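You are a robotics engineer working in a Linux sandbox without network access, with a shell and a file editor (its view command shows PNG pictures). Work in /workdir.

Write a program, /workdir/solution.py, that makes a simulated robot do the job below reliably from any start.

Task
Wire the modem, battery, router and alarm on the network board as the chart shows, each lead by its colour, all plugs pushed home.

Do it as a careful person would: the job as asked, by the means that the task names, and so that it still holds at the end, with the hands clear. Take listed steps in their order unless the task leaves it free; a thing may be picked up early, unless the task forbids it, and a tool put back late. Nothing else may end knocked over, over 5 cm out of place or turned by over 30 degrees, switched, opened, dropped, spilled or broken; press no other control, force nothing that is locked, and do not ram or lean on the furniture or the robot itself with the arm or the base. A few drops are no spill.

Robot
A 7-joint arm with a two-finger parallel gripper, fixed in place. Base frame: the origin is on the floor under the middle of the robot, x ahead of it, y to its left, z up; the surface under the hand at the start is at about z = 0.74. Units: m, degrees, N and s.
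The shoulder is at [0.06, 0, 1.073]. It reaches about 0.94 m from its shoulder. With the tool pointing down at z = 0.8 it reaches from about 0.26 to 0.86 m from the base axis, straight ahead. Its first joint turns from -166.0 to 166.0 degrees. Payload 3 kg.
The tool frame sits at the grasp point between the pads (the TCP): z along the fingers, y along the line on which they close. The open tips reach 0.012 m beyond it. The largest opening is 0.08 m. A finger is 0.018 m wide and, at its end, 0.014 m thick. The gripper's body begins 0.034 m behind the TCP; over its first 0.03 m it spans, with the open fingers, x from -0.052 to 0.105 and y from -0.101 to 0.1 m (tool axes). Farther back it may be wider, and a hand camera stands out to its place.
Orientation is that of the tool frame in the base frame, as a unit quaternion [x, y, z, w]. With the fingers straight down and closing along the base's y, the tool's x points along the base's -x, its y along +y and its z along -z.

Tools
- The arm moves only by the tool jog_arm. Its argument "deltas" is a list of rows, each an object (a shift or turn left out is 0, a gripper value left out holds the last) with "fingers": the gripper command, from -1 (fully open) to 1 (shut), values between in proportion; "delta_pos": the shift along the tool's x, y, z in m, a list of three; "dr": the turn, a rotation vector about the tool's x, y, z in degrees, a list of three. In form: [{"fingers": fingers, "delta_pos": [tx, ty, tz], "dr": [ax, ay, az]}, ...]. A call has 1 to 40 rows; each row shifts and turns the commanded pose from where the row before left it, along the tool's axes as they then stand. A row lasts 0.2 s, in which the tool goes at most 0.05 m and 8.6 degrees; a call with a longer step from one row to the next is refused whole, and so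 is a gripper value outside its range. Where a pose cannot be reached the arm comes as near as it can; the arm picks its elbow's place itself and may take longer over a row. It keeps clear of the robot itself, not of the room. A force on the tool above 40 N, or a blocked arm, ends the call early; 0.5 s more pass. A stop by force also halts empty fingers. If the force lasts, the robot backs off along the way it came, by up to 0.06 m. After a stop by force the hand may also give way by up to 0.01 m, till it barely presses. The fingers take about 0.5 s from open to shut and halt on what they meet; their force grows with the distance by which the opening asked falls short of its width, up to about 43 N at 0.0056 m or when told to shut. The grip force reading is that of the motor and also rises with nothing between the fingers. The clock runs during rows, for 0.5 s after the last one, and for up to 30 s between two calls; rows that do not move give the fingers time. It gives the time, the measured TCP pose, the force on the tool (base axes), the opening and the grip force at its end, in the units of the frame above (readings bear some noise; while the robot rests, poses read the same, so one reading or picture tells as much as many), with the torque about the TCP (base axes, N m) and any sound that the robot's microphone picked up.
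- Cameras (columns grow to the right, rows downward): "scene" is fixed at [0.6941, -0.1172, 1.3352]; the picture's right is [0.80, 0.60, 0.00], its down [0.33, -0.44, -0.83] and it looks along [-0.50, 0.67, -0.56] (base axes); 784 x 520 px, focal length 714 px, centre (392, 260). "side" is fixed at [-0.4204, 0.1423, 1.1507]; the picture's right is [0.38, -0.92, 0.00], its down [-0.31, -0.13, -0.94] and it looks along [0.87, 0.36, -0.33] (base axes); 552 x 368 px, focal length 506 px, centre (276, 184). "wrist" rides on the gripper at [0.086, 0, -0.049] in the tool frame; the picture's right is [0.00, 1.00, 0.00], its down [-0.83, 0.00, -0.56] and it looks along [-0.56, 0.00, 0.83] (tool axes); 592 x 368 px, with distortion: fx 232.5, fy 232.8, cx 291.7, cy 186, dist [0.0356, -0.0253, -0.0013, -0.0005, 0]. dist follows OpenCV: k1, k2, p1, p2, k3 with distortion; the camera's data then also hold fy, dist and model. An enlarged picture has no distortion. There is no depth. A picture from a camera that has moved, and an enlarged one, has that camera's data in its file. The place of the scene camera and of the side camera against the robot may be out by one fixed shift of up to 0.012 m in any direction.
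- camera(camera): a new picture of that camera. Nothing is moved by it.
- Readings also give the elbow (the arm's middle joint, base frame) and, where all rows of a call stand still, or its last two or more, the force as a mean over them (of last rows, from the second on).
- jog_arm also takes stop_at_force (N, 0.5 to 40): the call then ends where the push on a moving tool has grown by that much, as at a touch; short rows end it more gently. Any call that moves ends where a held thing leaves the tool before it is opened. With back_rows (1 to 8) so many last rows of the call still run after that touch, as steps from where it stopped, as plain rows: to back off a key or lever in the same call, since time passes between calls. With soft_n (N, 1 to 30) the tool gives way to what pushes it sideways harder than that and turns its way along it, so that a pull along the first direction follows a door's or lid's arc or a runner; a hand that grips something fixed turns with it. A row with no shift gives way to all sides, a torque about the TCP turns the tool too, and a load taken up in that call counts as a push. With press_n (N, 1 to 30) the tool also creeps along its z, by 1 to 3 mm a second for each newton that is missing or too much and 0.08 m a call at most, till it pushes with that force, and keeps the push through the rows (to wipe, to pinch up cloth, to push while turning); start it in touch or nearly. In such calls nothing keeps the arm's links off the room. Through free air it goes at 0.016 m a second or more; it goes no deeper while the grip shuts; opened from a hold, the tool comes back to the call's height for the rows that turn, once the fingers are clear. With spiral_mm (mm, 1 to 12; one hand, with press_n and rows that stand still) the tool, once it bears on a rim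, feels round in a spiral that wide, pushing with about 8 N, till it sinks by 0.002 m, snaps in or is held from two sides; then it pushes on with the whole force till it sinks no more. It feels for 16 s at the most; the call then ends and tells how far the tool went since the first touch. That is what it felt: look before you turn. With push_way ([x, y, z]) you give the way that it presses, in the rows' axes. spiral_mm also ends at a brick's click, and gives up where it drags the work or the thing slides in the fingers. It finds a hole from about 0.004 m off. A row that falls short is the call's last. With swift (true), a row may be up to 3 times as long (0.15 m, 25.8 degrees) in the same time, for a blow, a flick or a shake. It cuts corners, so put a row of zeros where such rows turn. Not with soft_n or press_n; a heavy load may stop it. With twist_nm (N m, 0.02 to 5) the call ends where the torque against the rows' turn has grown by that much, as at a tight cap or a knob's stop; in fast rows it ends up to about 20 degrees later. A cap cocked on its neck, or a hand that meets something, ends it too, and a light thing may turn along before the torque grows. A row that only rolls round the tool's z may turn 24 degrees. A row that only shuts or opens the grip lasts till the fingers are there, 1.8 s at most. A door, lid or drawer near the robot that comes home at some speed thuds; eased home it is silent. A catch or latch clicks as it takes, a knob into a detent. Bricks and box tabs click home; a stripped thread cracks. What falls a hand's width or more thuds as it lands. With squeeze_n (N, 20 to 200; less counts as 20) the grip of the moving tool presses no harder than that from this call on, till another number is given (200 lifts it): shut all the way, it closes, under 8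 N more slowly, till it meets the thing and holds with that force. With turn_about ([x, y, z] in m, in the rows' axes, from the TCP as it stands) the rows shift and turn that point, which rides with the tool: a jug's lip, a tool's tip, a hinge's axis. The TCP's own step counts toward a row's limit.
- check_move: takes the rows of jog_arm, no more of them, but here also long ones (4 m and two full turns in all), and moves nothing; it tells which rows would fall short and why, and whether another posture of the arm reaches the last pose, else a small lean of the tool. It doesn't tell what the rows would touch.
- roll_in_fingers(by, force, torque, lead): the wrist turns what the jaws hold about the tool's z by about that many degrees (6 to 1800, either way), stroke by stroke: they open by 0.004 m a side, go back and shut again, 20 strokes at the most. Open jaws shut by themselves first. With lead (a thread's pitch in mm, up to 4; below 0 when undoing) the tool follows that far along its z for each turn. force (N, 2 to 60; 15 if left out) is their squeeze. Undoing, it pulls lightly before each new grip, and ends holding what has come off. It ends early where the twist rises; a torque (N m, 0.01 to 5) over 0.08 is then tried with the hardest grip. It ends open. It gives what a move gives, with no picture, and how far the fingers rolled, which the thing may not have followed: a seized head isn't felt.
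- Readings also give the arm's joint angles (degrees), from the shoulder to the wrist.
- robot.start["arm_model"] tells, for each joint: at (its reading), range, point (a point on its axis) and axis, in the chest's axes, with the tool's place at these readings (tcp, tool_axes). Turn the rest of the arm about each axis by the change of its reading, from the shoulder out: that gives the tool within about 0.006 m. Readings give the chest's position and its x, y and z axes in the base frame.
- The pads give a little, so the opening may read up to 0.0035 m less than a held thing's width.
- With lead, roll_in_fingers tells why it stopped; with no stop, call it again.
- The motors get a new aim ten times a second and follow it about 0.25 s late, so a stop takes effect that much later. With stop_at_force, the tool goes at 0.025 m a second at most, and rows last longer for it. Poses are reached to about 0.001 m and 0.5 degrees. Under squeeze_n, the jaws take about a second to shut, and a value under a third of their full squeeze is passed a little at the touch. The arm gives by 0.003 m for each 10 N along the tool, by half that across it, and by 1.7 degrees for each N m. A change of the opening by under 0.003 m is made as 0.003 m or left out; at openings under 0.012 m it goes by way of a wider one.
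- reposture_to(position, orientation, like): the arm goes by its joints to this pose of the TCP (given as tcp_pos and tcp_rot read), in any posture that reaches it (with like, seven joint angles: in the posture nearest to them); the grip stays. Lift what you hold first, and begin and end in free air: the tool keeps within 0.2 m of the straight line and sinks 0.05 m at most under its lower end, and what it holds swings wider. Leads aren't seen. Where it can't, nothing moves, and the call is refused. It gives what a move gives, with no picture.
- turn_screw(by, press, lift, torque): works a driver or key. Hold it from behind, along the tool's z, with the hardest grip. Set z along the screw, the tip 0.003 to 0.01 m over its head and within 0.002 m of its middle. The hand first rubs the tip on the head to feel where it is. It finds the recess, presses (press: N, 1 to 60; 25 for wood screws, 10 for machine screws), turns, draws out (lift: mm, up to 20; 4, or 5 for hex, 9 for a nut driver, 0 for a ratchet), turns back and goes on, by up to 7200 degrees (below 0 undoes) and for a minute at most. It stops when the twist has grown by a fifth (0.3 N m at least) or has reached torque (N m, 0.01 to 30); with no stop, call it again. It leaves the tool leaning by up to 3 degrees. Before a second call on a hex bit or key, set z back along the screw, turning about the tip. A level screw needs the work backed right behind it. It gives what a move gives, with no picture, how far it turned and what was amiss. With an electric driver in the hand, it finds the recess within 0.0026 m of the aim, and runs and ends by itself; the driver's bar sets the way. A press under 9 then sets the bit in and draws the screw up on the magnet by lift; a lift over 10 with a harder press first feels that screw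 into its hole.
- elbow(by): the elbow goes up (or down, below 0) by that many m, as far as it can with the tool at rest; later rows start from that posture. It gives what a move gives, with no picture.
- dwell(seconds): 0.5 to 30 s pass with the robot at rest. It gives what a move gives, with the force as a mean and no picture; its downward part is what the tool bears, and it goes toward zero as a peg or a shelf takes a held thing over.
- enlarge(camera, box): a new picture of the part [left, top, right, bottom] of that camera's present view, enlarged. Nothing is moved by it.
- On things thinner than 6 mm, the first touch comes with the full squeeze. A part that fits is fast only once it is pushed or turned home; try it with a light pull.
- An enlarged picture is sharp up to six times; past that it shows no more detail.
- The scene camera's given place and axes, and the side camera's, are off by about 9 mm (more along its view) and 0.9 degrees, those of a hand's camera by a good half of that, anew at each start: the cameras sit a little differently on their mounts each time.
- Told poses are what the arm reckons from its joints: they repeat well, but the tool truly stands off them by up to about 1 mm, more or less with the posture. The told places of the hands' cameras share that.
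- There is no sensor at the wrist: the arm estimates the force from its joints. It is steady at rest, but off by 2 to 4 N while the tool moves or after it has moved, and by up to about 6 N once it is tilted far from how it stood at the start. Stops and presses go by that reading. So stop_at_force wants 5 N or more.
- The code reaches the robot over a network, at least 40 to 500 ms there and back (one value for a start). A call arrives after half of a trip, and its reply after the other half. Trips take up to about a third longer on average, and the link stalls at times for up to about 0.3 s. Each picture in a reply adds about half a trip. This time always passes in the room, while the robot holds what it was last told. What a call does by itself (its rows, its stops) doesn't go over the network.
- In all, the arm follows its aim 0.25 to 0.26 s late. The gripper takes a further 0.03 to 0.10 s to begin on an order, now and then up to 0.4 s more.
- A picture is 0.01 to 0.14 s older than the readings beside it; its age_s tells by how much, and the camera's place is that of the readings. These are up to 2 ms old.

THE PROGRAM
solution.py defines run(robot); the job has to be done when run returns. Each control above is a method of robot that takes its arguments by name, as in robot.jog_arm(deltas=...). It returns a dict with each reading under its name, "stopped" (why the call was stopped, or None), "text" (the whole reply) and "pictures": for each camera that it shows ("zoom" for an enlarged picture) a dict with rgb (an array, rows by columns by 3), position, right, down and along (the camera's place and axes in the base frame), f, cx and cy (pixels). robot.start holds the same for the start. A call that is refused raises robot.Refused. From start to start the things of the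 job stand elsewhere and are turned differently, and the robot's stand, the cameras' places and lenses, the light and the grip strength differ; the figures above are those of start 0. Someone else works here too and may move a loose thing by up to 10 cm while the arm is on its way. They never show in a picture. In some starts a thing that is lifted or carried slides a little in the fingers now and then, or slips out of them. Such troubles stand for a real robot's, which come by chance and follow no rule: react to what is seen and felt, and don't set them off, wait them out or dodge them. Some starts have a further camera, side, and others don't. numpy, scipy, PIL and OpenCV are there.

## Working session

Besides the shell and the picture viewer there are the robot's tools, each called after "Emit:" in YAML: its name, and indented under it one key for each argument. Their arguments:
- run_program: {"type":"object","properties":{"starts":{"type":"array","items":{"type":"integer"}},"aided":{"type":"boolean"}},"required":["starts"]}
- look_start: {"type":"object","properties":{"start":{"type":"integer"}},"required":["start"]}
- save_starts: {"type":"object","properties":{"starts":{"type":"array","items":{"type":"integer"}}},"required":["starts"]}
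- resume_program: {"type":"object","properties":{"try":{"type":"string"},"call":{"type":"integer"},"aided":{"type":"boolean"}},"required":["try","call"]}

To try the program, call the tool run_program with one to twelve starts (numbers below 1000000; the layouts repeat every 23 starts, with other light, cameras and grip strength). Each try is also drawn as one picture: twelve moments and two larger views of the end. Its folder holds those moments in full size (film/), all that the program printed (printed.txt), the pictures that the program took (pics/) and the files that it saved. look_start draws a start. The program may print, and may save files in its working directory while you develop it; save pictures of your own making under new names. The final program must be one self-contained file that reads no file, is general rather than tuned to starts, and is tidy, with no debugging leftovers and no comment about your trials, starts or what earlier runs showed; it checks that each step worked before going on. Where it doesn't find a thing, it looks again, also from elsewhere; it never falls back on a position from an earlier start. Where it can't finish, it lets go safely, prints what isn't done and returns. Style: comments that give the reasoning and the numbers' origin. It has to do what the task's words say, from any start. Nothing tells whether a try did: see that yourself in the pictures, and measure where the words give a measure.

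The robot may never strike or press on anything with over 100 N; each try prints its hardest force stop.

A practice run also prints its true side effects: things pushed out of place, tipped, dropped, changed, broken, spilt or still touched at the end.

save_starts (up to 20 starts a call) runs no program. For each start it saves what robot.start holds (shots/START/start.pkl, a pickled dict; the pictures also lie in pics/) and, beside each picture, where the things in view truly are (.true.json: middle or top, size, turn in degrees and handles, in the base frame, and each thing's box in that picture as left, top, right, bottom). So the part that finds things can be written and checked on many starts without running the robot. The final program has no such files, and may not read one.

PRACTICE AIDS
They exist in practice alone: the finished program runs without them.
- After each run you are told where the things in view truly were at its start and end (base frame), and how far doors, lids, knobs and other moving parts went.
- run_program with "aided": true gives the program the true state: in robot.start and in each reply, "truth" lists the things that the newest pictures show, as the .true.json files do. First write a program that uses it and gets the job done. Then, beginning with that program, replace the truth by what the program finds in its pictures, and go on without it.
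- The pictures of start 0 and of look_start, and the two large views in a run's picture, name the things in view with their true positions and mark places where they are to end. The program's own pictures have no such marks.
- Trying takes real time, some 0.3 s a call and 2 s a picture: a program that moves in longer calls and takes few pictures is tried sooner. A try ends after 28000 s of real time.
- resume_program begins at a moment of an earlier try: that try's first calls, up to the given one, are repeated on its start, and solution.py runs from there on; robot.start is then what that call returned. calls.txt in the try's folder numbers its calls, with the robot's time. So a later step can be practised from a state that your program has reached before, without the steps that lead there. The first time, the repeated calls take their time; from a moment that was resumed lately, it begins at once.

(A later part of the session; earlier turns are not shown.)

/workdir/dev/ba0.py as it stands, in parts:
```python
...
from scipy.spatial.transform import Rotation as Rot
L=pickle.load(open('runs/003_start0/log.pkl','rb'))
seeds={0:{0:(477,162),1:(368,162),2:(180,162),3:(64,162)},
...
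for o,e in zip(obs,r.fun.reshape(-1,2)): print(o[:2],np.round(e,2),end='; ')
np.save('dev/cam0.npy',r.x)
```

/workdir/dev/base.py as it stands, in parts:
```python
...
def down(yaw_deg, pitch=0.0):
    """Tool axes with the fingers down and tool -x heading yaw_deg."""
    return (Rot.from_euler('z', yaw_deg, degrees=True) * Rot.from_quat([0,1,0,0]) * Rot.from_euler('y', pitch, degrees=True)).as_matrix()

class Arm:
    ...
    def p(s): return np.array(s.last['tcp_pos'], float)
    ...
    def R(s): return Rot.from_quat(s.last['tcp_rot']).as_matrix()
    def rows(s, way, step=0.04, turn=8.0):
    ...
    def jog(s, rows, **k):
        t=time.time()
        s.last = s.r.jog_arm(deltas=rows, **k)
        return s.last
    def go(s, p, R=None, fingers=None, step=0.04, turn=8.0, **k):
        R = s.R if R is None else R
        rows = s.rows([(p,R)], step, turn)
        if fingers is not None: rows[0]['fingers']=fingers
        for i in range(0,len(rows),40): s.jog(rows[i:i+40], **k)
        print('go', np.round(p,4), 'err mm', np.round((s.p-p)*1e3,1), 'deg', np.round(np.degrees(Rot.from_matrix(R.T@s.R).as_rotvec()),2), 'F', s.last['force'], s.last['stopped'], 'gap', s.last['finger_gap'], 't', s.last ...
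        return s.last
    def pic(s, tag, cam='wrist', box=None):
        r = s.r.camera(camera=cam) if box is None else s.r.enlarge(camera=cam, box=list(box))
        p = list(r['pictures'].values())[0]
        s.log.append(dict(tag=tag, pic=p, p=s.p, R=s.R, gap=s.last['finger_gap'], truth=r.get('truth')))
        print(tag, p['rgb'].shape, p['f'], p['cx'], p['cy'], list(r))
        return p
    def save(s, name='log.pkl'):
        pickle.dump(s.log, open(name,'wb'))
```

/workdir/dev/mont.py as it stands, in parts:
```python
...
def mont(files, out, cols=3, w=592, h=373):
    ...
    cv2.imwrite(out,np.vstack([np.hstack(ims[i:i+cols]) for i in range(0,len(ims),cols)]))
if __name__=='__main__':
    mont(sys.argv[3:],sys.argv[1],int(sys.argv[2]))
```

View /workdir/runs/004_start0/film.png

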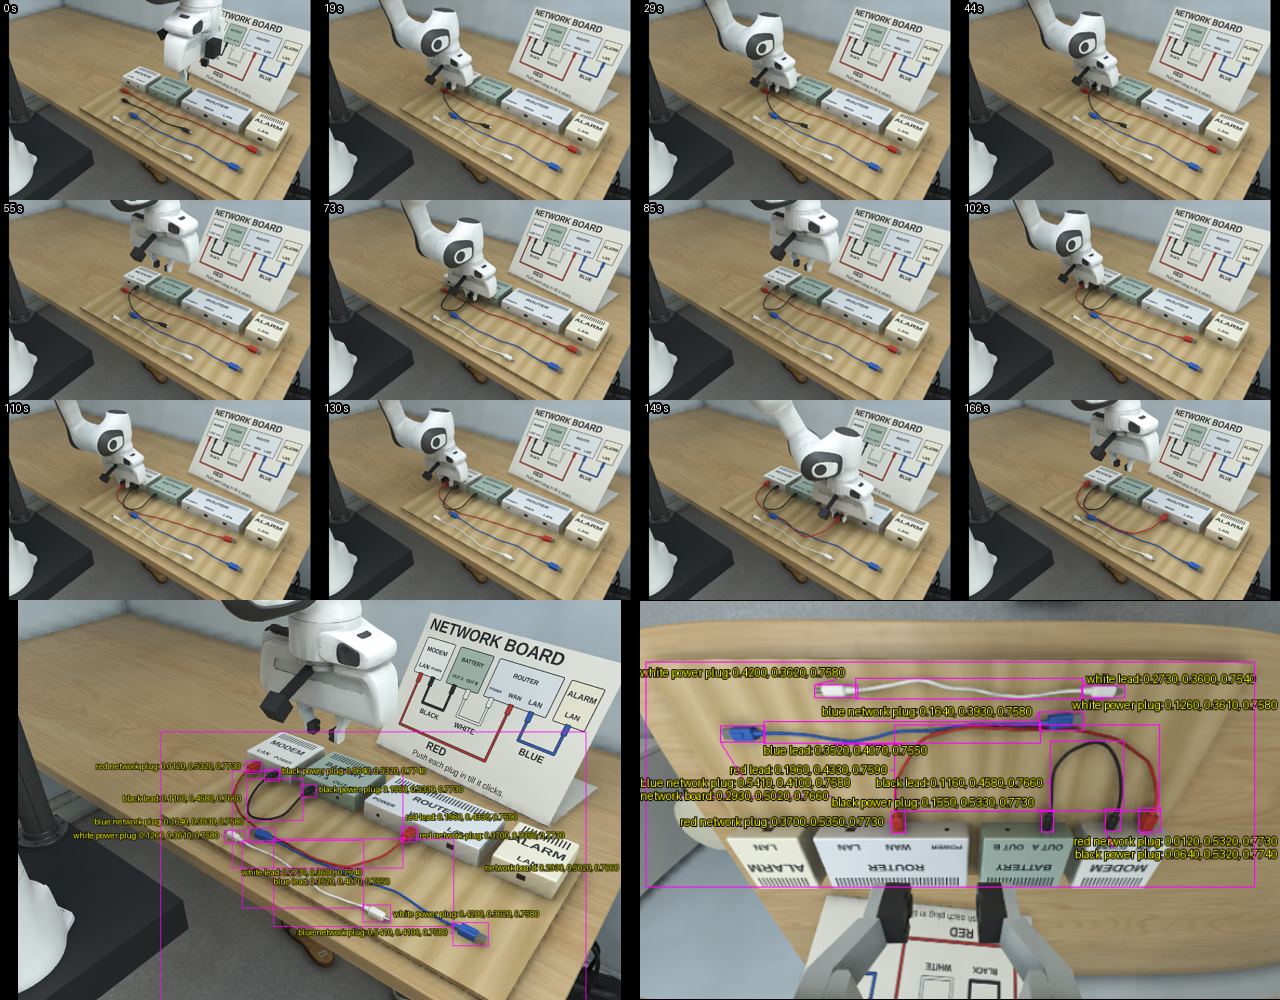

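```bash
cd /workdir; cat > dev/logm.py <<'EOF'
import sys,pickle,cv2
sys.path.insert(0,'dev'); from mont import mont
L=pickle.load(open(sys.argv[1]+'/log.pkl','rb'))
tags=sys.argv[4].split(',')
ims=[]
for i,l in enumerate(L):
    if l['tag'] in tags:
        im=l['pic']['rgb'][...,::-1].copy(); cv2.putText(im,f"{i} {l['tag']}",(4,20),0,0.7,(0,0,255),2); ims.append(im)
cols=int(sys.argv[3]); w=min(592,1600//cols)
mont(ims,sys.argv[2],cols,w,int(w*0.63))
EOF
python3 dev/logm.py runs/004_start0 view/a.png 4 grip,front,in,rel; python3 dev/logm.py runs/004_start0 view/b.png 3 over,frontw
```

```text
(no output)
```

View /workdir/view/a.png

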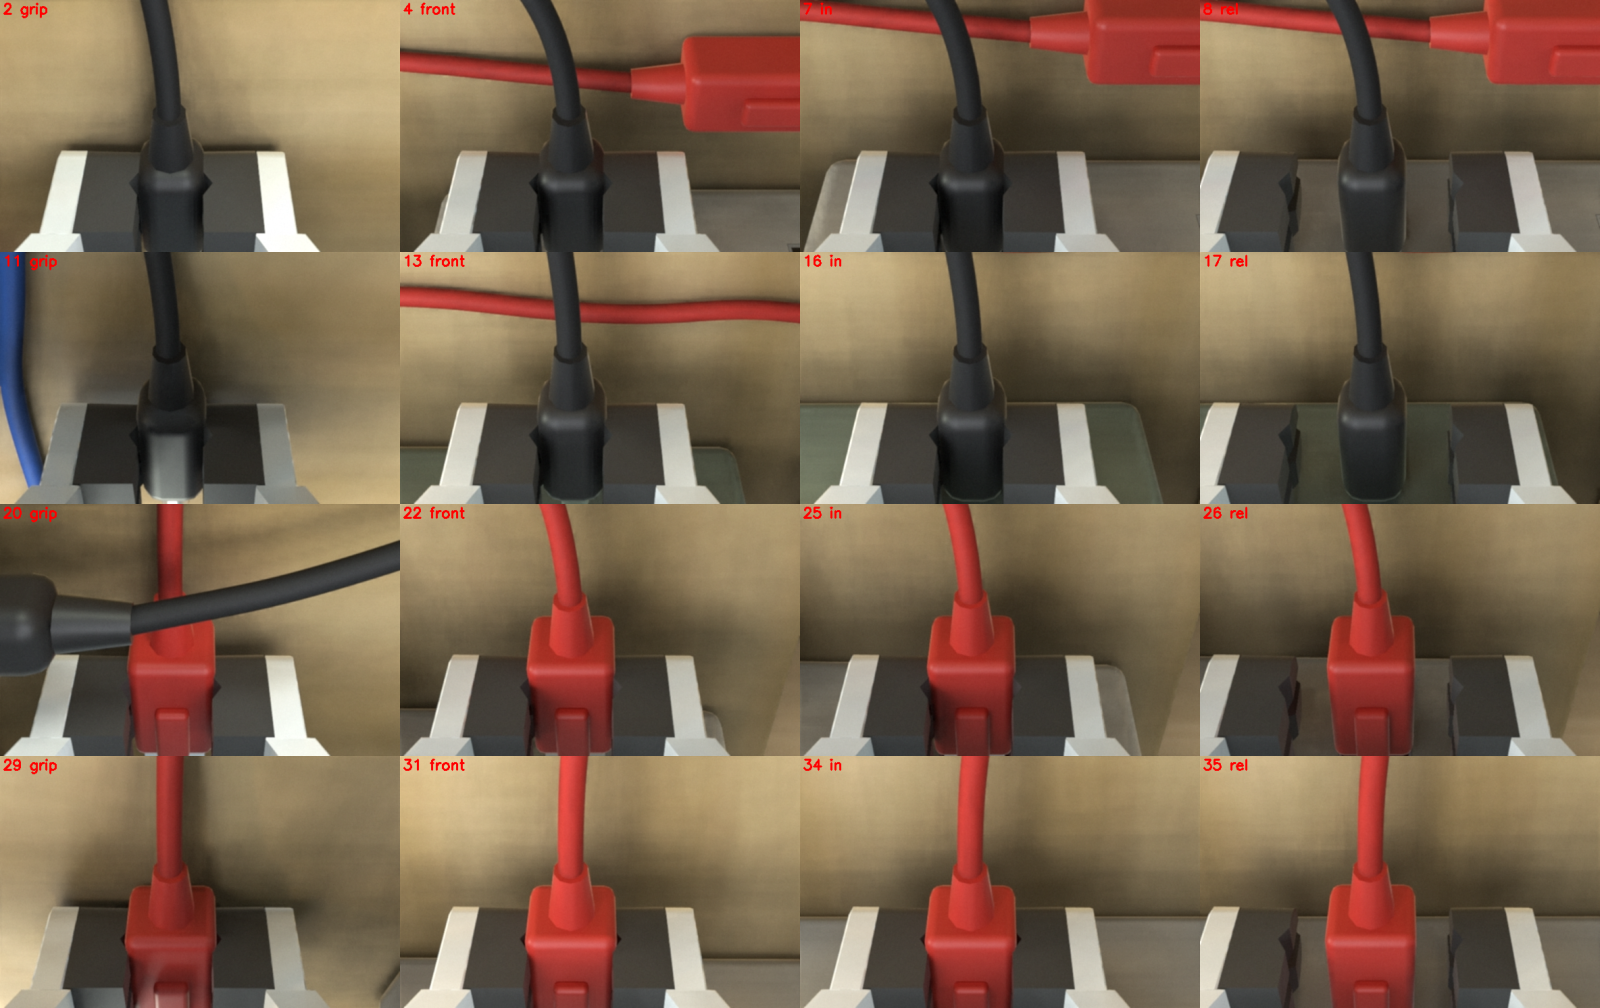

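View /workdir/view/b.png

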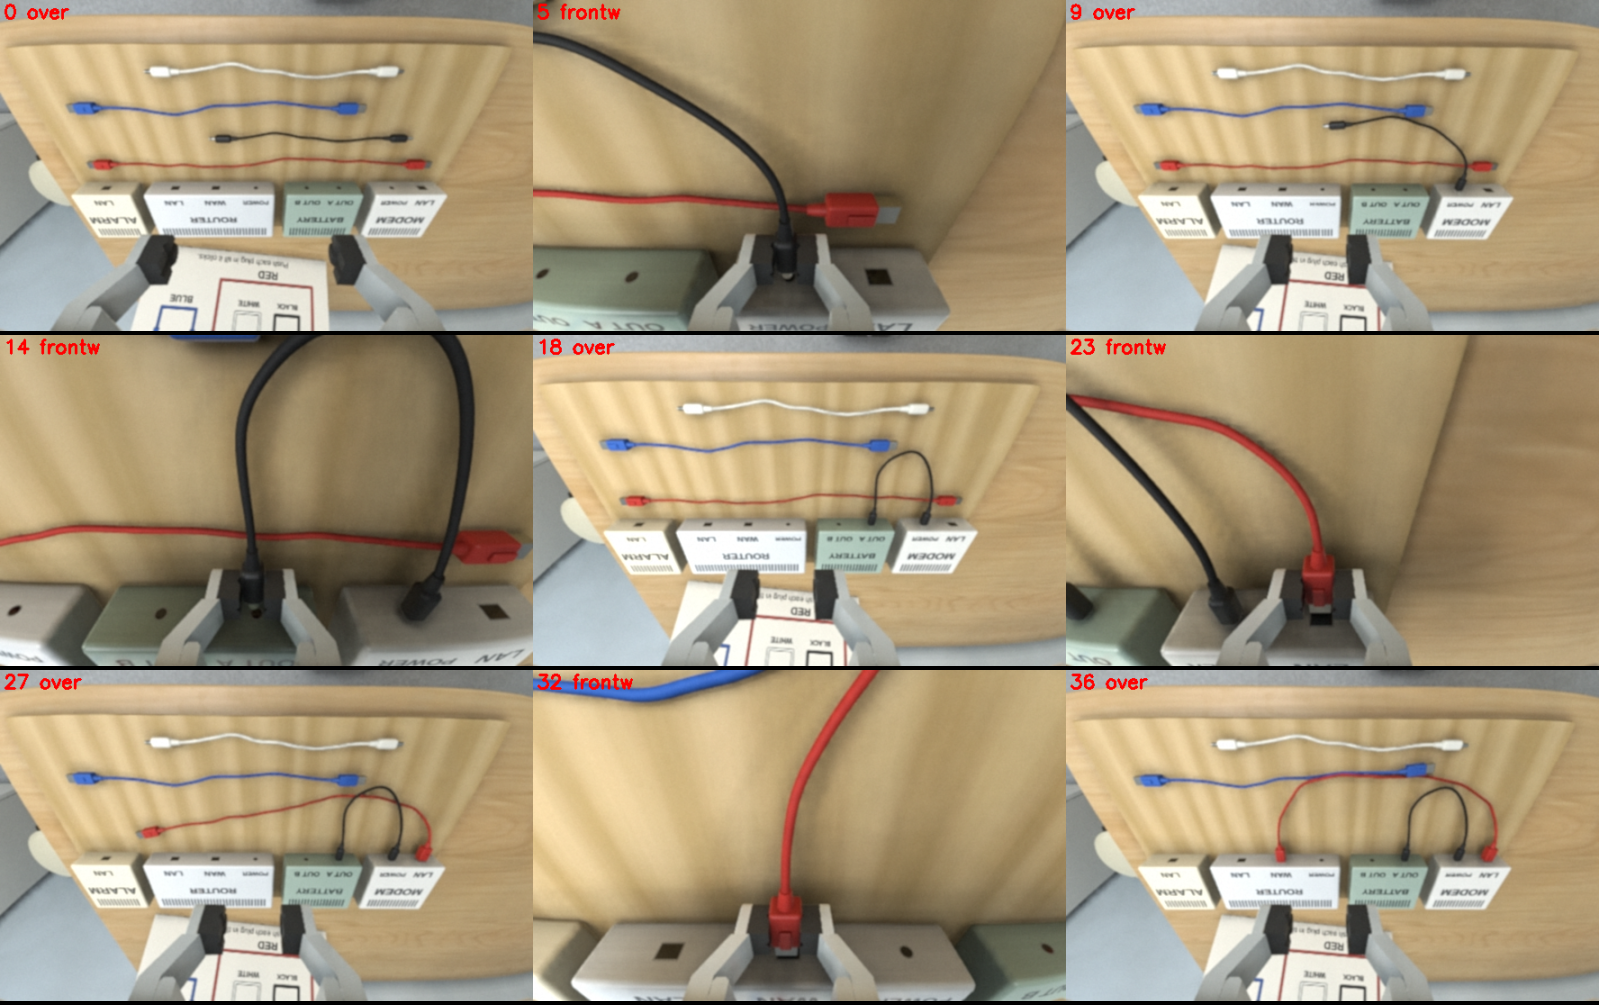

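```bash
cd /workdir; cat > dev/geo.py <<'EOF'
import pickle, numpy as np, cv2, sys
from scipy.spatial.transform import Rotation as Rot
sys.path.insert(0,'dev'); from mont import mont
X=np.load('dev/cam0.npy')
def cam(p):
    C=np.array([p['right'],p['down'],p['along']]).T
    U,_,V=np.linalg.svd(C); C=U@V
    return p['position']+C@X[:3], C@Rot.from_rotvec(X[3:6]).as_matrix()
def proj(p,P):
    t,C=cam(p); q=(P-t)@C; x=q[...,0]/q[...,2]; y=q[...,1]/q[...,2]
    if p.get('dist') is not None:
        k1,k2,p1,p2,k3=p['dist']; r=x*x+y*y; g=1+k1*r+k2*r*r
        x,y=x*g+2*p1*x*y+p2*(r+2*x*x), y*g+p1*(r+2*y*y)+2*p2*x*y
    return np.stack([p['f']*x+p['cx']-.5,p.get('fy',p['f'])*y+p['cy']-.5],-1)
def ortho(p,o,a,b,us,vs):
    U,V=np.meshgrid(us,vs); P=o+U[...,None]*a+V[...,None]*b
    m=proj(p,P).astype(np.float32)
    return cv2.remap(p['rgb'],m[...,0],m[...,1],cv2.INTER_CUBIC)[...,::-1].copy()
def grid(im,us,vs,step,scale=1000):
    for u in np.arange(np.ceil(min(us)/step)*step,max(us),step):
        x=int(round(np.interp(u,np.sort(us),np.argsort(us)))); cv2.line(im,(x,0),(x,8),(0,0,255)); cv2.putText(im,'%d'%round(u*scale),(x-10,20),0,0.35,(0,0,255))
        im[::6,x]=(0,0,255)
    for v in np.arange(np.ceil(min(vs)/step)*step,max(vs),step):
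        y=int(round(np.interp(v,np.sort(vs),np.argsort(vs)))); cv2.putText(im,'%d'%round(v*scale),(0,y+4),0,0.35,(0,0,255)); im[y,::6]=(0,0,255)
    return im
if __name__=='__main__':
    L=pickle.load(open('runs/002_start0/log.pkl','rb')); L3=pickle.load(open('runs/003_start0/log.pkl','rb'))
    c,s=np.cos(np.radians(.33)),np.sin(np.radians(.33)); a=np.array([c,s,0]); b=np.array([-s,c,0])
    o=np.array([0.293-0.2805,0.497+0.043,0])+0.28*a
    us=np.arange(-.38,.42,.0005); vs=np.arange(.11,-.02,-.0005)
    ims=[ortho(L3[k]['pic'],o+[0,0,.792],a,b,us,vs) for k in (0,4,8)]
    top=ims[1].copy(); top[:,:530]=ims[0][:,:530]; top[:,950:]=ims[2][:,950:]
    L4=pickle.load(open('runs/004_start0/log.pkl','rb'))
    vs2=np.arange(.25,-.28,-.0005)
    low=ortho(L4[0]['pic'],o+[0,0,.752],a,b,us,vs2)
    cv2.imwrite('view/a.png',np.vstack([grid(top,us,vs,.02),grid(low,us,vs2,.02)]))
    # finger outline on the plane x=+9mm of the tool
    l=L[4]; R=l['R']; ys=np.arange(-.11,.11,.0002); zs=np.arange(-.045,.02,.0002)
    f=grid(ortho(l['pic'],l['p']+R[:,0]*.009,R[:,1],R[:,2],ys,zs),ys,zs,.01)
    xs=np.arange(-.03,.035,.0001); ws=np.arange(-.012,.012,.0001)
    out=[]
    for k,ctr,h in [(13,[0.5405,0.407,0],.764),(13,[0.5405,0.407,0],.758),(17,[0.35,0.454,0],.758)]:
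        out.append(grid(ortho(L3[k]['pic'],np.array(ctr)+[0,0,h],a,b,xs,ws),xs,ws,.005))
    for k,ctr,h in [(14,[0.5405,0.407-.006,.758],0),(14,[0.5405,0.407,.758],0),(18,[0.35,0.454,.758],0)]:
        out.append(grid(ortho(L3[k]['pic'],np.array(ctr),a,np.array([0,0,-1.]),xs,ws),xs,ws,.005))
    g=np.hstack([np.vstack(out[:3]),np.vstack(out[3:])])
    f=np.pad(f,((0,0),(0,g.shape[1]-f.shape[1]),(0,0)))
    cv2.imwrite('view/b.png',np.vstack([f,g]))
EOF
python3 dev/geo.py
```

```text
(no output)
```

View /workdir/view/a.png

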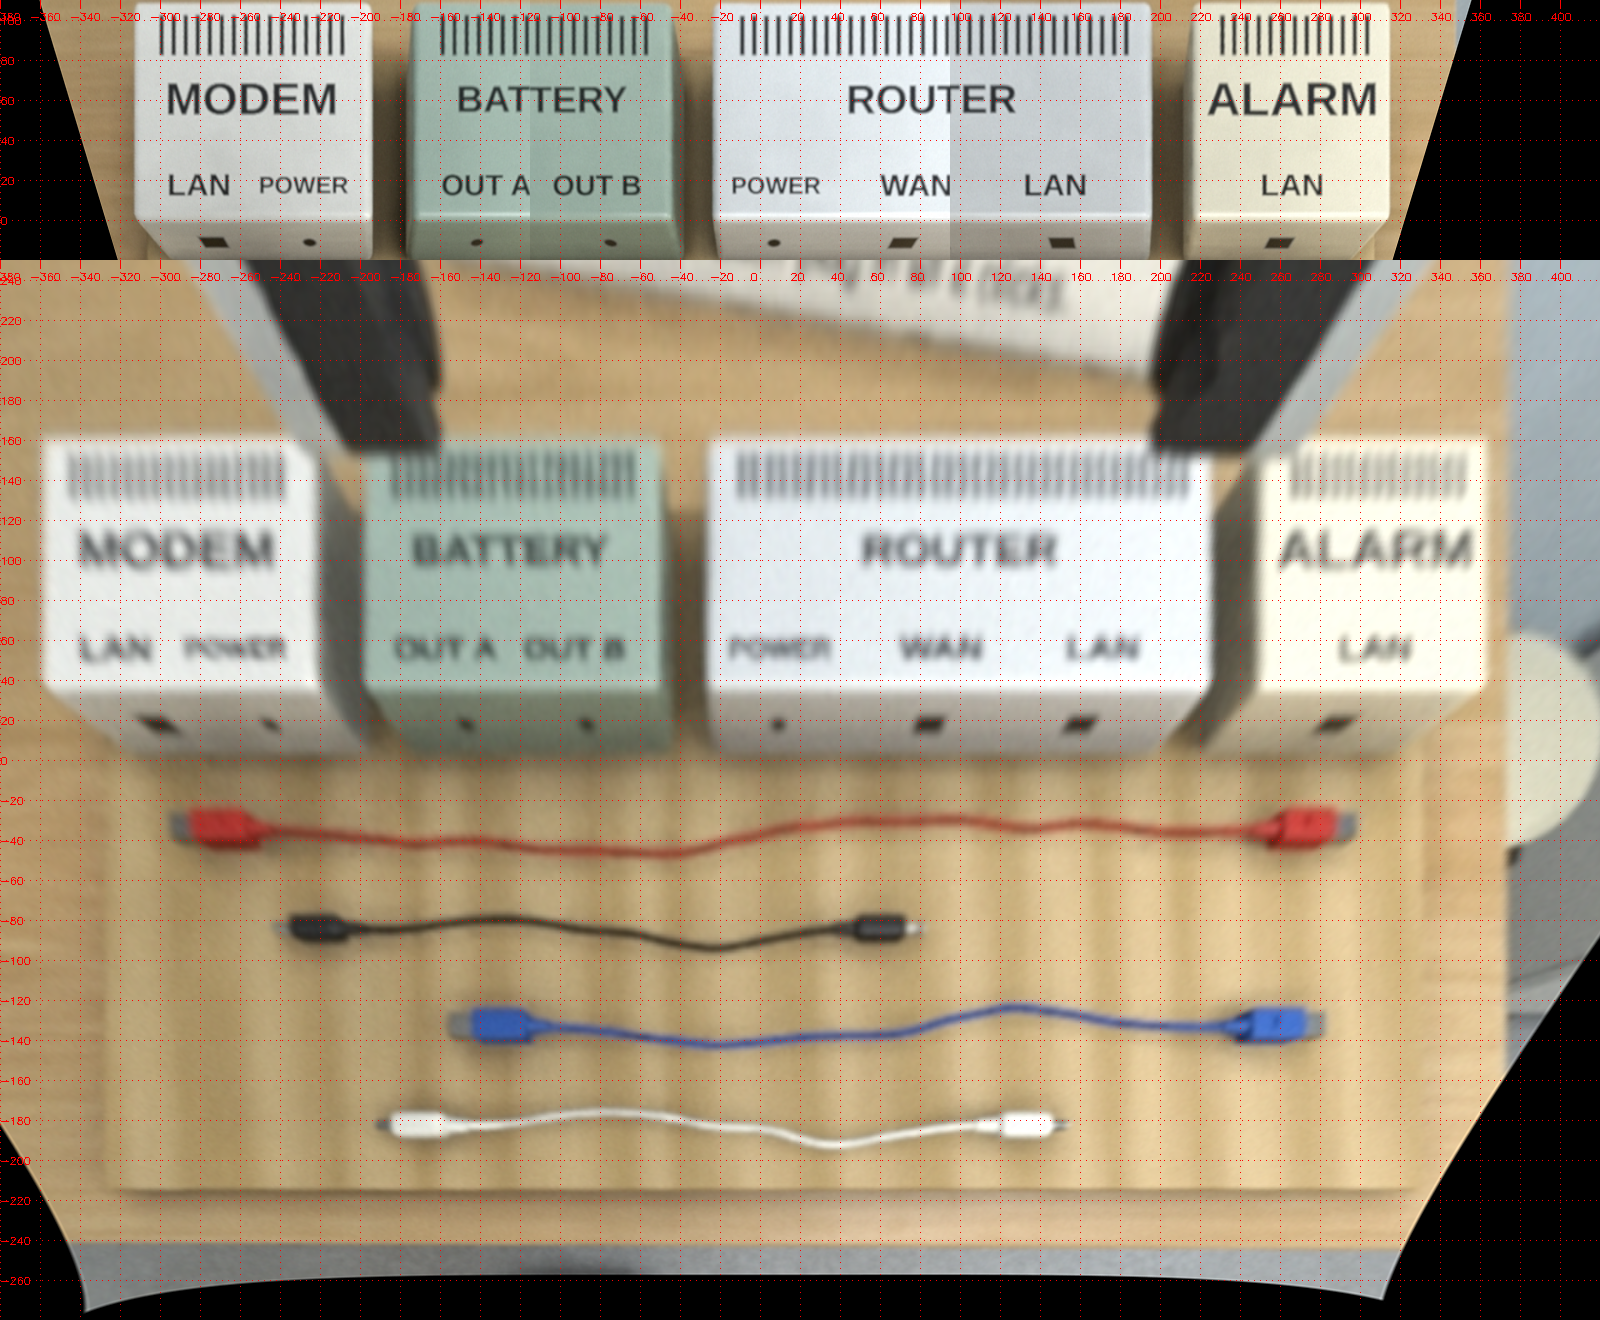

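View /workdir/view/b.png

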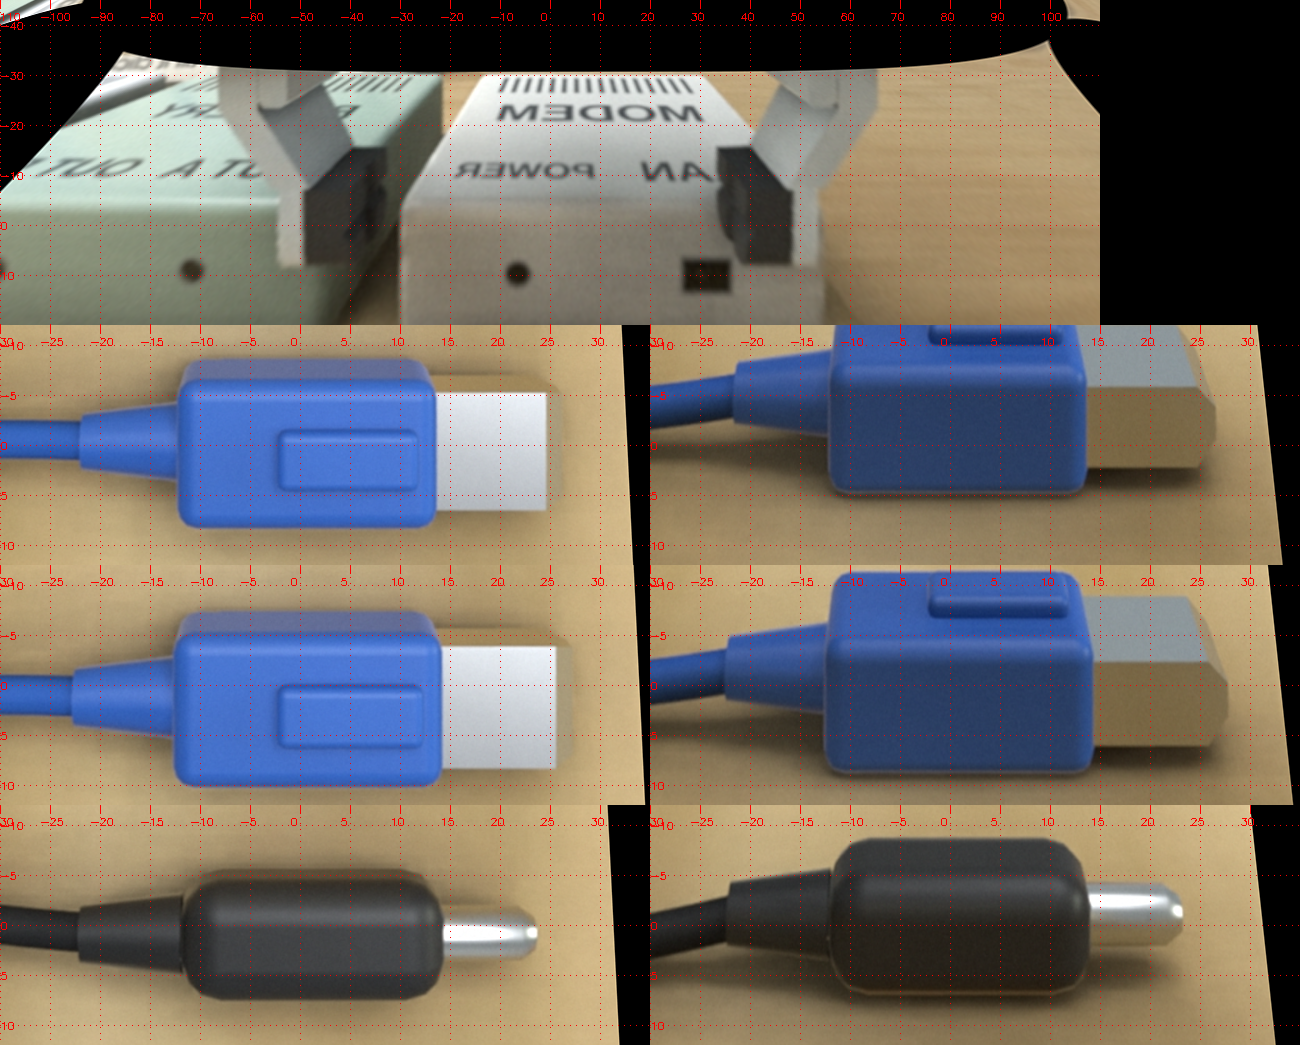

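```bash
cd /workdir; cat dev/base.py > solution.py; cat >> solution.py <<'EOF'

def brief(a):
    return ' | '.join(l for l in a.last['text'].split('\n') if not l.startswith(('elbow','chest','tcp_rot','joints allow','wrist')))
def run(robot):
    a = Arm(robot)
    c,s=np.cos(np.radians(.55)),np.sin(np.radians(.55))
    B=lambda u,v,z: np.array([0.349+c*u-s*(v+.045),0.637+s*u+c*(v+.045),z])
    a.go(B(0.1,-0.1,0.9),down(90),fingers=1)
    for pitch in [0,-20]:
      for u in [0.077,0.147,0.21,0.265]:
        r=robot.check_move(deltas=a.rows([(B(u,-0.015,0.781),down(90,pitch))],step=1,turn=90)); print(pitch,u,r)
    a.go(B(0.28,-0.19,0.85),down(90)); a.go(B(0.28,-0.19,0.770),down(90))
    for i in range(12):
        a.jog([dict(delta_pos=[0,0,0.001])]); print(a.p[2],a.last['force'])
        if a.last['force'][2]>12: break
    a.go(B(0.28,-0.19,0.85),down(90))
    a.go(B(0.365,-0.19,0.85),down(180,12)); a.go(B(0.365,-0.19,0.756),down(180,12),stop_at_force=10); print(brief(a))
    a.pic('w'); a.pic('s','scene')
    for i in range(12):
        a.jog([dict(delta_pos=(a.R.T@[-0.003,0,0]).tolist())]*2); print(a.p,a.last['force'],a.last['stopped'])
    a.pic('w'); a.pic('s','scene')
    a.go(a.p+[0.02,0,0]); a.go(a.p+[0,0,0.15])
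    a.go(B(0,-0.1,1.0),down(90)); print(a.pic('w') and a.log[-1]['truth'][-1])
    a.save()
EOF
```

```text
(no output)
```

Emit:
run_program:
  starts: [5]
  aided: true

```text
start 5: the program ran to its end; ended at 46 s after 46 calls; force stops 0; side effects: none; picture: runs/005_start5/film.png
truly, at the start (base frame, m): red lead middle [0.349, 0.642, 0.754]; red network plug middle [0.085, 0.639, 0.758], turned 91.0 degrees; red network plug middle [0.612, 0.644, 0.758], turned -89.0 degrees; black lead middle [0.269, 0.593, 0.754]; black power plug middle [0.132, 0.591, 0.758], turned 91.0 degrees; black power plug middle [0.406, 0.594, 0.758], turned -89.0 degrees; blue lead middle [0.41, 0.546, 0.755]; blue network plug middle [0.221, 0.544, 0.758], turned 91.0 degrees; blue network plug middle [0.598, 0.548, 0.758], turned -89.0 degrees; white lead middle [0.33, 0.497, 0.754]; white power plug middle [0.183, 0.496, 0.758], turned 91.0 degrees; white power plug middle [0.477, 0.499, 0.758], turned -89.0 degrees
truly, at the end (base frame, m): red lead middle [0.329, 0.644, 0.754]; red network plug middle [0.066, 0.65, 0.758], turned 87.0 degrees; red network plug middle [0.593, 0.64, 0.758], turned -92.0 degrees; black lead middle [0.247, 0.597, 0.754]; black power plug middle [0.11, 0.602, 0.758], turned 87.0 degrees; black power plug middle [0.383, 0.595, 0.758], turned -90.0 degrees; blue lead middle [0.388, 0.548, 0.755]; blue network plug middle [0.199, 0.551, 0.758], turned 89.0 degrees; blue network plug middle [0.576, 0.545, 0.758], turned -92.0 degrees; white lead middle [0.306, 0.5, 0.754]; white power plug middle [0.159, 0.505, 0.758], turned 87.0 degrees; white power plug middle [0.452, 0.499, 0.758], turned -90.0 degrees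; network board middle [0.323, 0.641, 0.766], turned -2.0 degrees; wiring chart middle [0.473, 0.975, 0.873], turned -13.0 degrees
res': {}}
go [0.6304 0.4947 0.85  ] err mm [ 0.5 -0.4 -0.1] deg [-0.   -0.16 -0.  ] F [-0.1, 0.1, 1.8] None gap 0.0 t 6.4 []
go [0.6304 0.4947 0.77  ] err mm [-0.6  0.5  0.4] deg [-0.   -0.16 -0.  ] F [0.0, 2.0, 3.0] None gap 0.0 t 7.5 []
0.7688 [0.3, 2.2, 2.6]
0.7677 [0.0, 2.3, 2.6]
0.7666 [0.6, 2.2, 2.3]
0.7658 [0.6, 2.4, 1.8]
0.7649 [-0.1, 2.2, 2.0]
0.764 [0.2, 2.5, 1.9]
0.7638 [-0.3, 2.2, 3.7]
0.7638 [-0.9, 1.7, 6.0]
0.7638 [-1.7, 1.2, 7.9]
0.7638 [-2.3, 0.4, 9.6]
0.7638 [-3.3, -0.1, 11.1]
0.7638 [-4.0, -1.2, 12.9]
go [0.6304 0.4947 0.85  ] err mm [ 0.7 -0.1 -5.6] deg [-0.   -0.16 -0.  ] F [0.3, 0.1, 1.9] None gap 0.0 t 19.3 []
go [0.7154 0.4955 0.85  ] err mm [-0.8 -0.  -0.6] deg [-0.33 -0.07 -0.15] F [0.6, 0.4, 2.4] None gap 0.0 t 22.4 []
go [0.7154 0.4955 0.756 ] err mm [-0.1 -0.   1.1] deg [-0.01  0.17  0.11] F [0.7, 1.9, 2.7] None gap 0.0 t 26.8 []
time_s: 26.8 | tcp_pos: [0.7153, 0.4955, 0.7571] | force: [0.7, 1.9, 2.7] | finger_gap: 0.0 | finger_force: 26.4 | joint angles: [31.7, 77.9, 15.2, 42.2, -27.4, 53.0, -130.9]
w (368, 592, 3) 232.5 291.7 186.0 ['stopped', 'text', 'taken', 'truth', 'pictures']
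s (520, 784, 3) 714.3 392.0 260.0 ['stopped', 'text', 'taken', 'truth', 'pictures']
[0.7092 0.4957 0.7561] [-0.3, 0.0, 2.4] None
[0.7039 0.4959 0.7565] [0.4, -0.4, 2.2] None
[0.6977 0.4962 0.7563] [0.7, 0.2, 2.2] None
[0.6923 0.4957 0.7568] [0.4, 0.3, 2.0] None
[0.6883 0.4958 0.7556] [6.2, 2.2, -0.9] None
[0.6852 0.4933 0.7572] [14.6, 0.0, 0.4] None
[0.681  0.4923 0.7589] [16.2, -2.0, 2.7] None
[0.6766 0.4919 0.761 ] [17.6, -3.2, 4.1] None
[0.6719 0.4918 0.7633] [19.2, -3.7, 6.5] None
[0.6664 0.492  0.7642] [18.9, -3.5, 8.2] None
[0.6615 0.4916 0.7639] [19.0, -3.6, 8.6] None
[0.6553 0.4909 0.764 ] [18.6, -5.3, 9.0] None
w (368, 592, 3) 232.5 291.7 186.0 ['stopped', 'text', 'taken', 'truth', 'pictures']
s (520, 784, 3) 714.3 392.0 260.0 ['stopped', 'text', 'taken', 'truth', 'pictures']
go [0.6753 0.4909 0.764 ] err mm [-11.    5.9  -7. ] deg [-0.04 -1.27 -0.7 ] F [-2.7, 1.2, 2.7] None gap 0.0 t 41.5 []
go [0.6643 0.4968 0.907 ] err mm [-0.3 -1.2  0.3] deg [ 0.    0.11 -0.  ] F [-0.1, -0.7, 2.1] None gap 0.0 t 43.0 []
go [0.3495 0.582  1.    ] err mm [ 0.5 -0.1  0.1] deg [0.08 0.08 0.32] F [-0.2, 1.1, 3.0] None gap 0.0 t 46.1 []
w (368, 592, 3) 232.5 291.7 186.0 ['stopped', 'text', 'taken', 'truth', 'pictures']
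{'name': 'wiring chart', 'centre': [0.473, 0.975, 0.873], 'size': [0.42, 0.193, 0.265], 'yaw': -13.0, 'tilt': 0, 'foot_top_z': [0.74, 1.005]}
```

```bash
cd /workdir; head -9 runs/005_start5/printed.txt | cut -c1-700
```

```text
go [0.4495 0.583  0.9   ] err mm [-0.1  0.7  0. ] deg [ 0.16 -0.   -0.  ] F [0.6, 1.1, 1.6] None gap 0.0 t 3.0 []
0 0.077 {'stopped': None, 'text': 'every row is in reach', 'every row is in reach': '', 'truth': [{'name': 'red lead', 'centre': [0.349, 0.642, 0.754], 'corners': [[0.108, 0.639, 0.758], [0.59, 0.644, 0.758], [0.59, 0.644, 0.758], [0.108, 0.639, 0.758]], 'top_z': 0.758}, {'name': 'red network plug', 'centre': [0.085, 0.639, 0.758], 'size': [0.015, 0.013, 0.049], 'yaw': 91.0, 'tilt': 90, 'foot_top_z': [0.752, 0.765]}, {'name': 'red network plug', 'centre': [0.612, 0.644, 0.758], 'size': [0.015, 0.013, 0.049], 'yaw': -89.0, 'tilt': 90, 'foot_top_z': [0.752, 0.765]}, {'name': 'black lead', 'centre': [0.269, 0.593, 0.754], 'corners': [[0.153, 0.592, 0.758], [0.385, 0.594, 0.758], [0.385, 0.594, 
0 0.147 {'stopped': None, 'text': 'every row is in reach', 'every row is in reach': '', 'truth': [{'name': 'red lead', 'centre': [0.349, 0.642, 0.754], 'corners': [[0.108, 0.639, 0.758], [0.59, 0.644, 0.758], [0.59, 0.644, 0.758], [0.108, 0.639, 0.758]], 'top_z': 0.758}, {'name': 'red network plug', 'centre': [0.085, 0.639, 0.758], 'size': [0.015, 0.013, 0.049], 'yaw': 91.0, 'tilt': 90, 'foot_top_z': [0.752, 0.765]}, {'name': 'red network plug', 'centre': [0.612, 0.644, 0.758], 'size': [0.015, 0.013, 0.049], 'yaw': -89.0, 'tilt': 90, 'foot_top_z': [0.752, 0.765]}, {'name': 'black lead', 'centre': [0.269, 0.593, 0.754], 'corners': [[0.153, 0.592, 0.758], [0.385, 0.594, 0.758], [0.385, 0.594, 
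0 0.21 {'stopped': None, 'text': 'would fall short: row 1 (row 1: the arm is stretched; short by 0.039 m and 0.0 degrees; no clear posture reaches the last pose from here)', 'would fall short': 'row 1 (row 1: the arm is stretched; short by 0.039 m and 0.0 degrees; no clear posture reaches the last pose from here)', 'truth': [{'name': 'red lead', 'centre': [0.349, 0.642, 0.754], 'corners': [[0.108, 0.639, 0.758], [0.59, 0.644, 0.758], [0.59, 0.644, 0.758], [0.108, 0.639, 0.758]], 'top_z': 0.758}, {'name': 'red network plug', 'centre': [0.085, 0.639, 0.758], 'size': [0.015, 0.013, 0.049], 'yaw': 91.0, 'tilt': 90, 'foot_top_z': [0.752, 0.765]}, {'name': 'red network plug', 'centre': [0.612, 0.6
0 0.265 {'stopped': None, 'text': 'would fall short: row 1 (row 1: the arm is stretched; short by 0.08 m and 0.0 degrees; no clear posture reaches the last pose from here)', 'would fall short': 'row 1 (row 1: the arm is stretched; short by 0.08 m and 0.0 degrees; no clear posture reaches the last pose from here)', 'truth': [{'name': 'red lead', 'centre': [0.349, 0.642, 0.754], 'corners': [[0.108, 0.639, 0.758], [0.59, 0.644, 0.758], [0.59, 0.644, 0.758], [0.108, 0.639, 0.758]], 'top_z': 0.758}, {'name': 'red network plug', 'centre': [0.085, 0.639, 0.758], 'size': [0.015, 0.013, 0.049], 'yaw': 91.0, 'tilt': 90, 'foot_top_z': [0.752, 0.765]}, {'name': 'red network plug', 'centre': [0.612, 0.64
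-20 0.077 {'stopped': None, 'text': 'every row is in reach', 'every row is in reach': '', 'truth': [{'name': 'red lead', 'centre': [0.349, 0.642, 0.754], 'corners': [[0.108, 0.639, 0.758], [0.59, 0.644, 0.758], [0.59, 0.644, 0.758], [0.108, 0.639, 0.758]], 'top_z': 0.758}, {'name': 'red network plug', 'centre': [0.085, 0.639, 0.758], 'size': [0.015, 0.013, 0.049], 'yaw': 91.0, 'tilt': 90, 'foot_top_z': [0.752, 0.765]}, {'name': 'red network plug', 'centre': [0.612, 0.644, 0.758], 'size': [0.015, 0.013, 0.049], 'yaw': -89.0, 'tilt': 90, 'foot_top_z': [0.752, 0.765]}, {'name': 'black lead', 'centre': [0.269, 0.593, 0.754], 'corners': [[0.153, 0.592, 0.758], [0.385, 0.594, 0.758], [0.385, 0.594
-20 0.147 {'stopped': None, 'text': 'every row is in reach', 'every row is in reach': '', 'truth': [{'name': 'red lead', 'centre': [0.349, 0.642, 0.754], 'corners': [[0.108, 0.639, 0.758], [0.59, 0.644, 0.758], [0.59, 0.644, 0.758], [0.108, 0.639, 0.758]], 'top_z': 0.758}, {'name': 'red network plug', 'centre': [0.085, 0.639, 0.758], 'size': [0.015, 0.013, 0.049], 'yaw': 91.0, 'tilt': 90, 'foot_top_z': [0.752, 0.765]}, {'name': 'red network plug', 'centre': [0.612, 0.644, 0.758], 'size': [0.015, 0.013, 0.049], 'yaw': -89.0, 'tilt': 90, 'foot_top_z': [0.752, 0.765]}, {'name': 'black lead', 'centre': [0.269, 0.593, 0.754], 'corners': [[0.153, 0.592, 0.758], [0.385, 0.594, 0.758], [0.385, 0.594
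-20 0.21 {'stopped': None, 'text': 'every row is in reach', 'every row is in reach': '', 'truth': [{'name': 'red lead', 'centre': [0.349, 0.642, 0.754], 'corners': [[0.108, 0.639, 0.758], [0.59, 0.644, 0.758], [0.59, 0.644, 0.758], [0.108, 0.639, 0.758]], 'top_z': 0.758}, {'name': 'red network plug', 'centre': [0.085, 0.639, 0.758], 'size': [0.015, 0.013, 0.049], 'yaw': 91.0, 'tilt': 90, 'foot_top_z': [0.752, 0.765]}, {'name': 'red network plug', 'centre': [0.612, 0.644, 0.758], 'size': [0.015, 0.013, 0.049], 'yaw': -89.0, 'tilt': 90, 'foot_top_z': [0.752, 0.765]}, {'name': 'black lead', 'centre': [0.269, 0.593, 0.754], 'corners': [[0.153, 0.592, 0.758], [0.385, 0.594, 0.758], [0.385, 0.594,
-20 0.265 {'stopped': None, 'text': 'would fall short: row 1 (row 1: the arm is stretched; short by 0.029 m and 3.0 degrees; no clear posture reaches the last pose from here)', 'would fall short': 'row 1 (row 1: the arm is stretched; short by 0.029 m and 3.0 degrees; no clear posture reaches the last pose from here)', 'truth': [{'name': 'red lead', 'centre': [0.349, 0.642, 0.754], 'corners': [[0.108, 0.639, 0.758], [0.59, 0.644, 0.758], [0.59, 0.644, 0.758], [0.108, 0.639, 0.758]], 'top_z': 0.758}, {'name': 'red network plug', 'centre': [0.085, 0.639, 0.758], 'size': [0.015, 0.013, 0.049], 'yaw': 91.0, 'tilt': 90, 'foot_top_z': [0.752, 0.765]}, {'name': 'red network plug', 'centre': [0.612, 
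```

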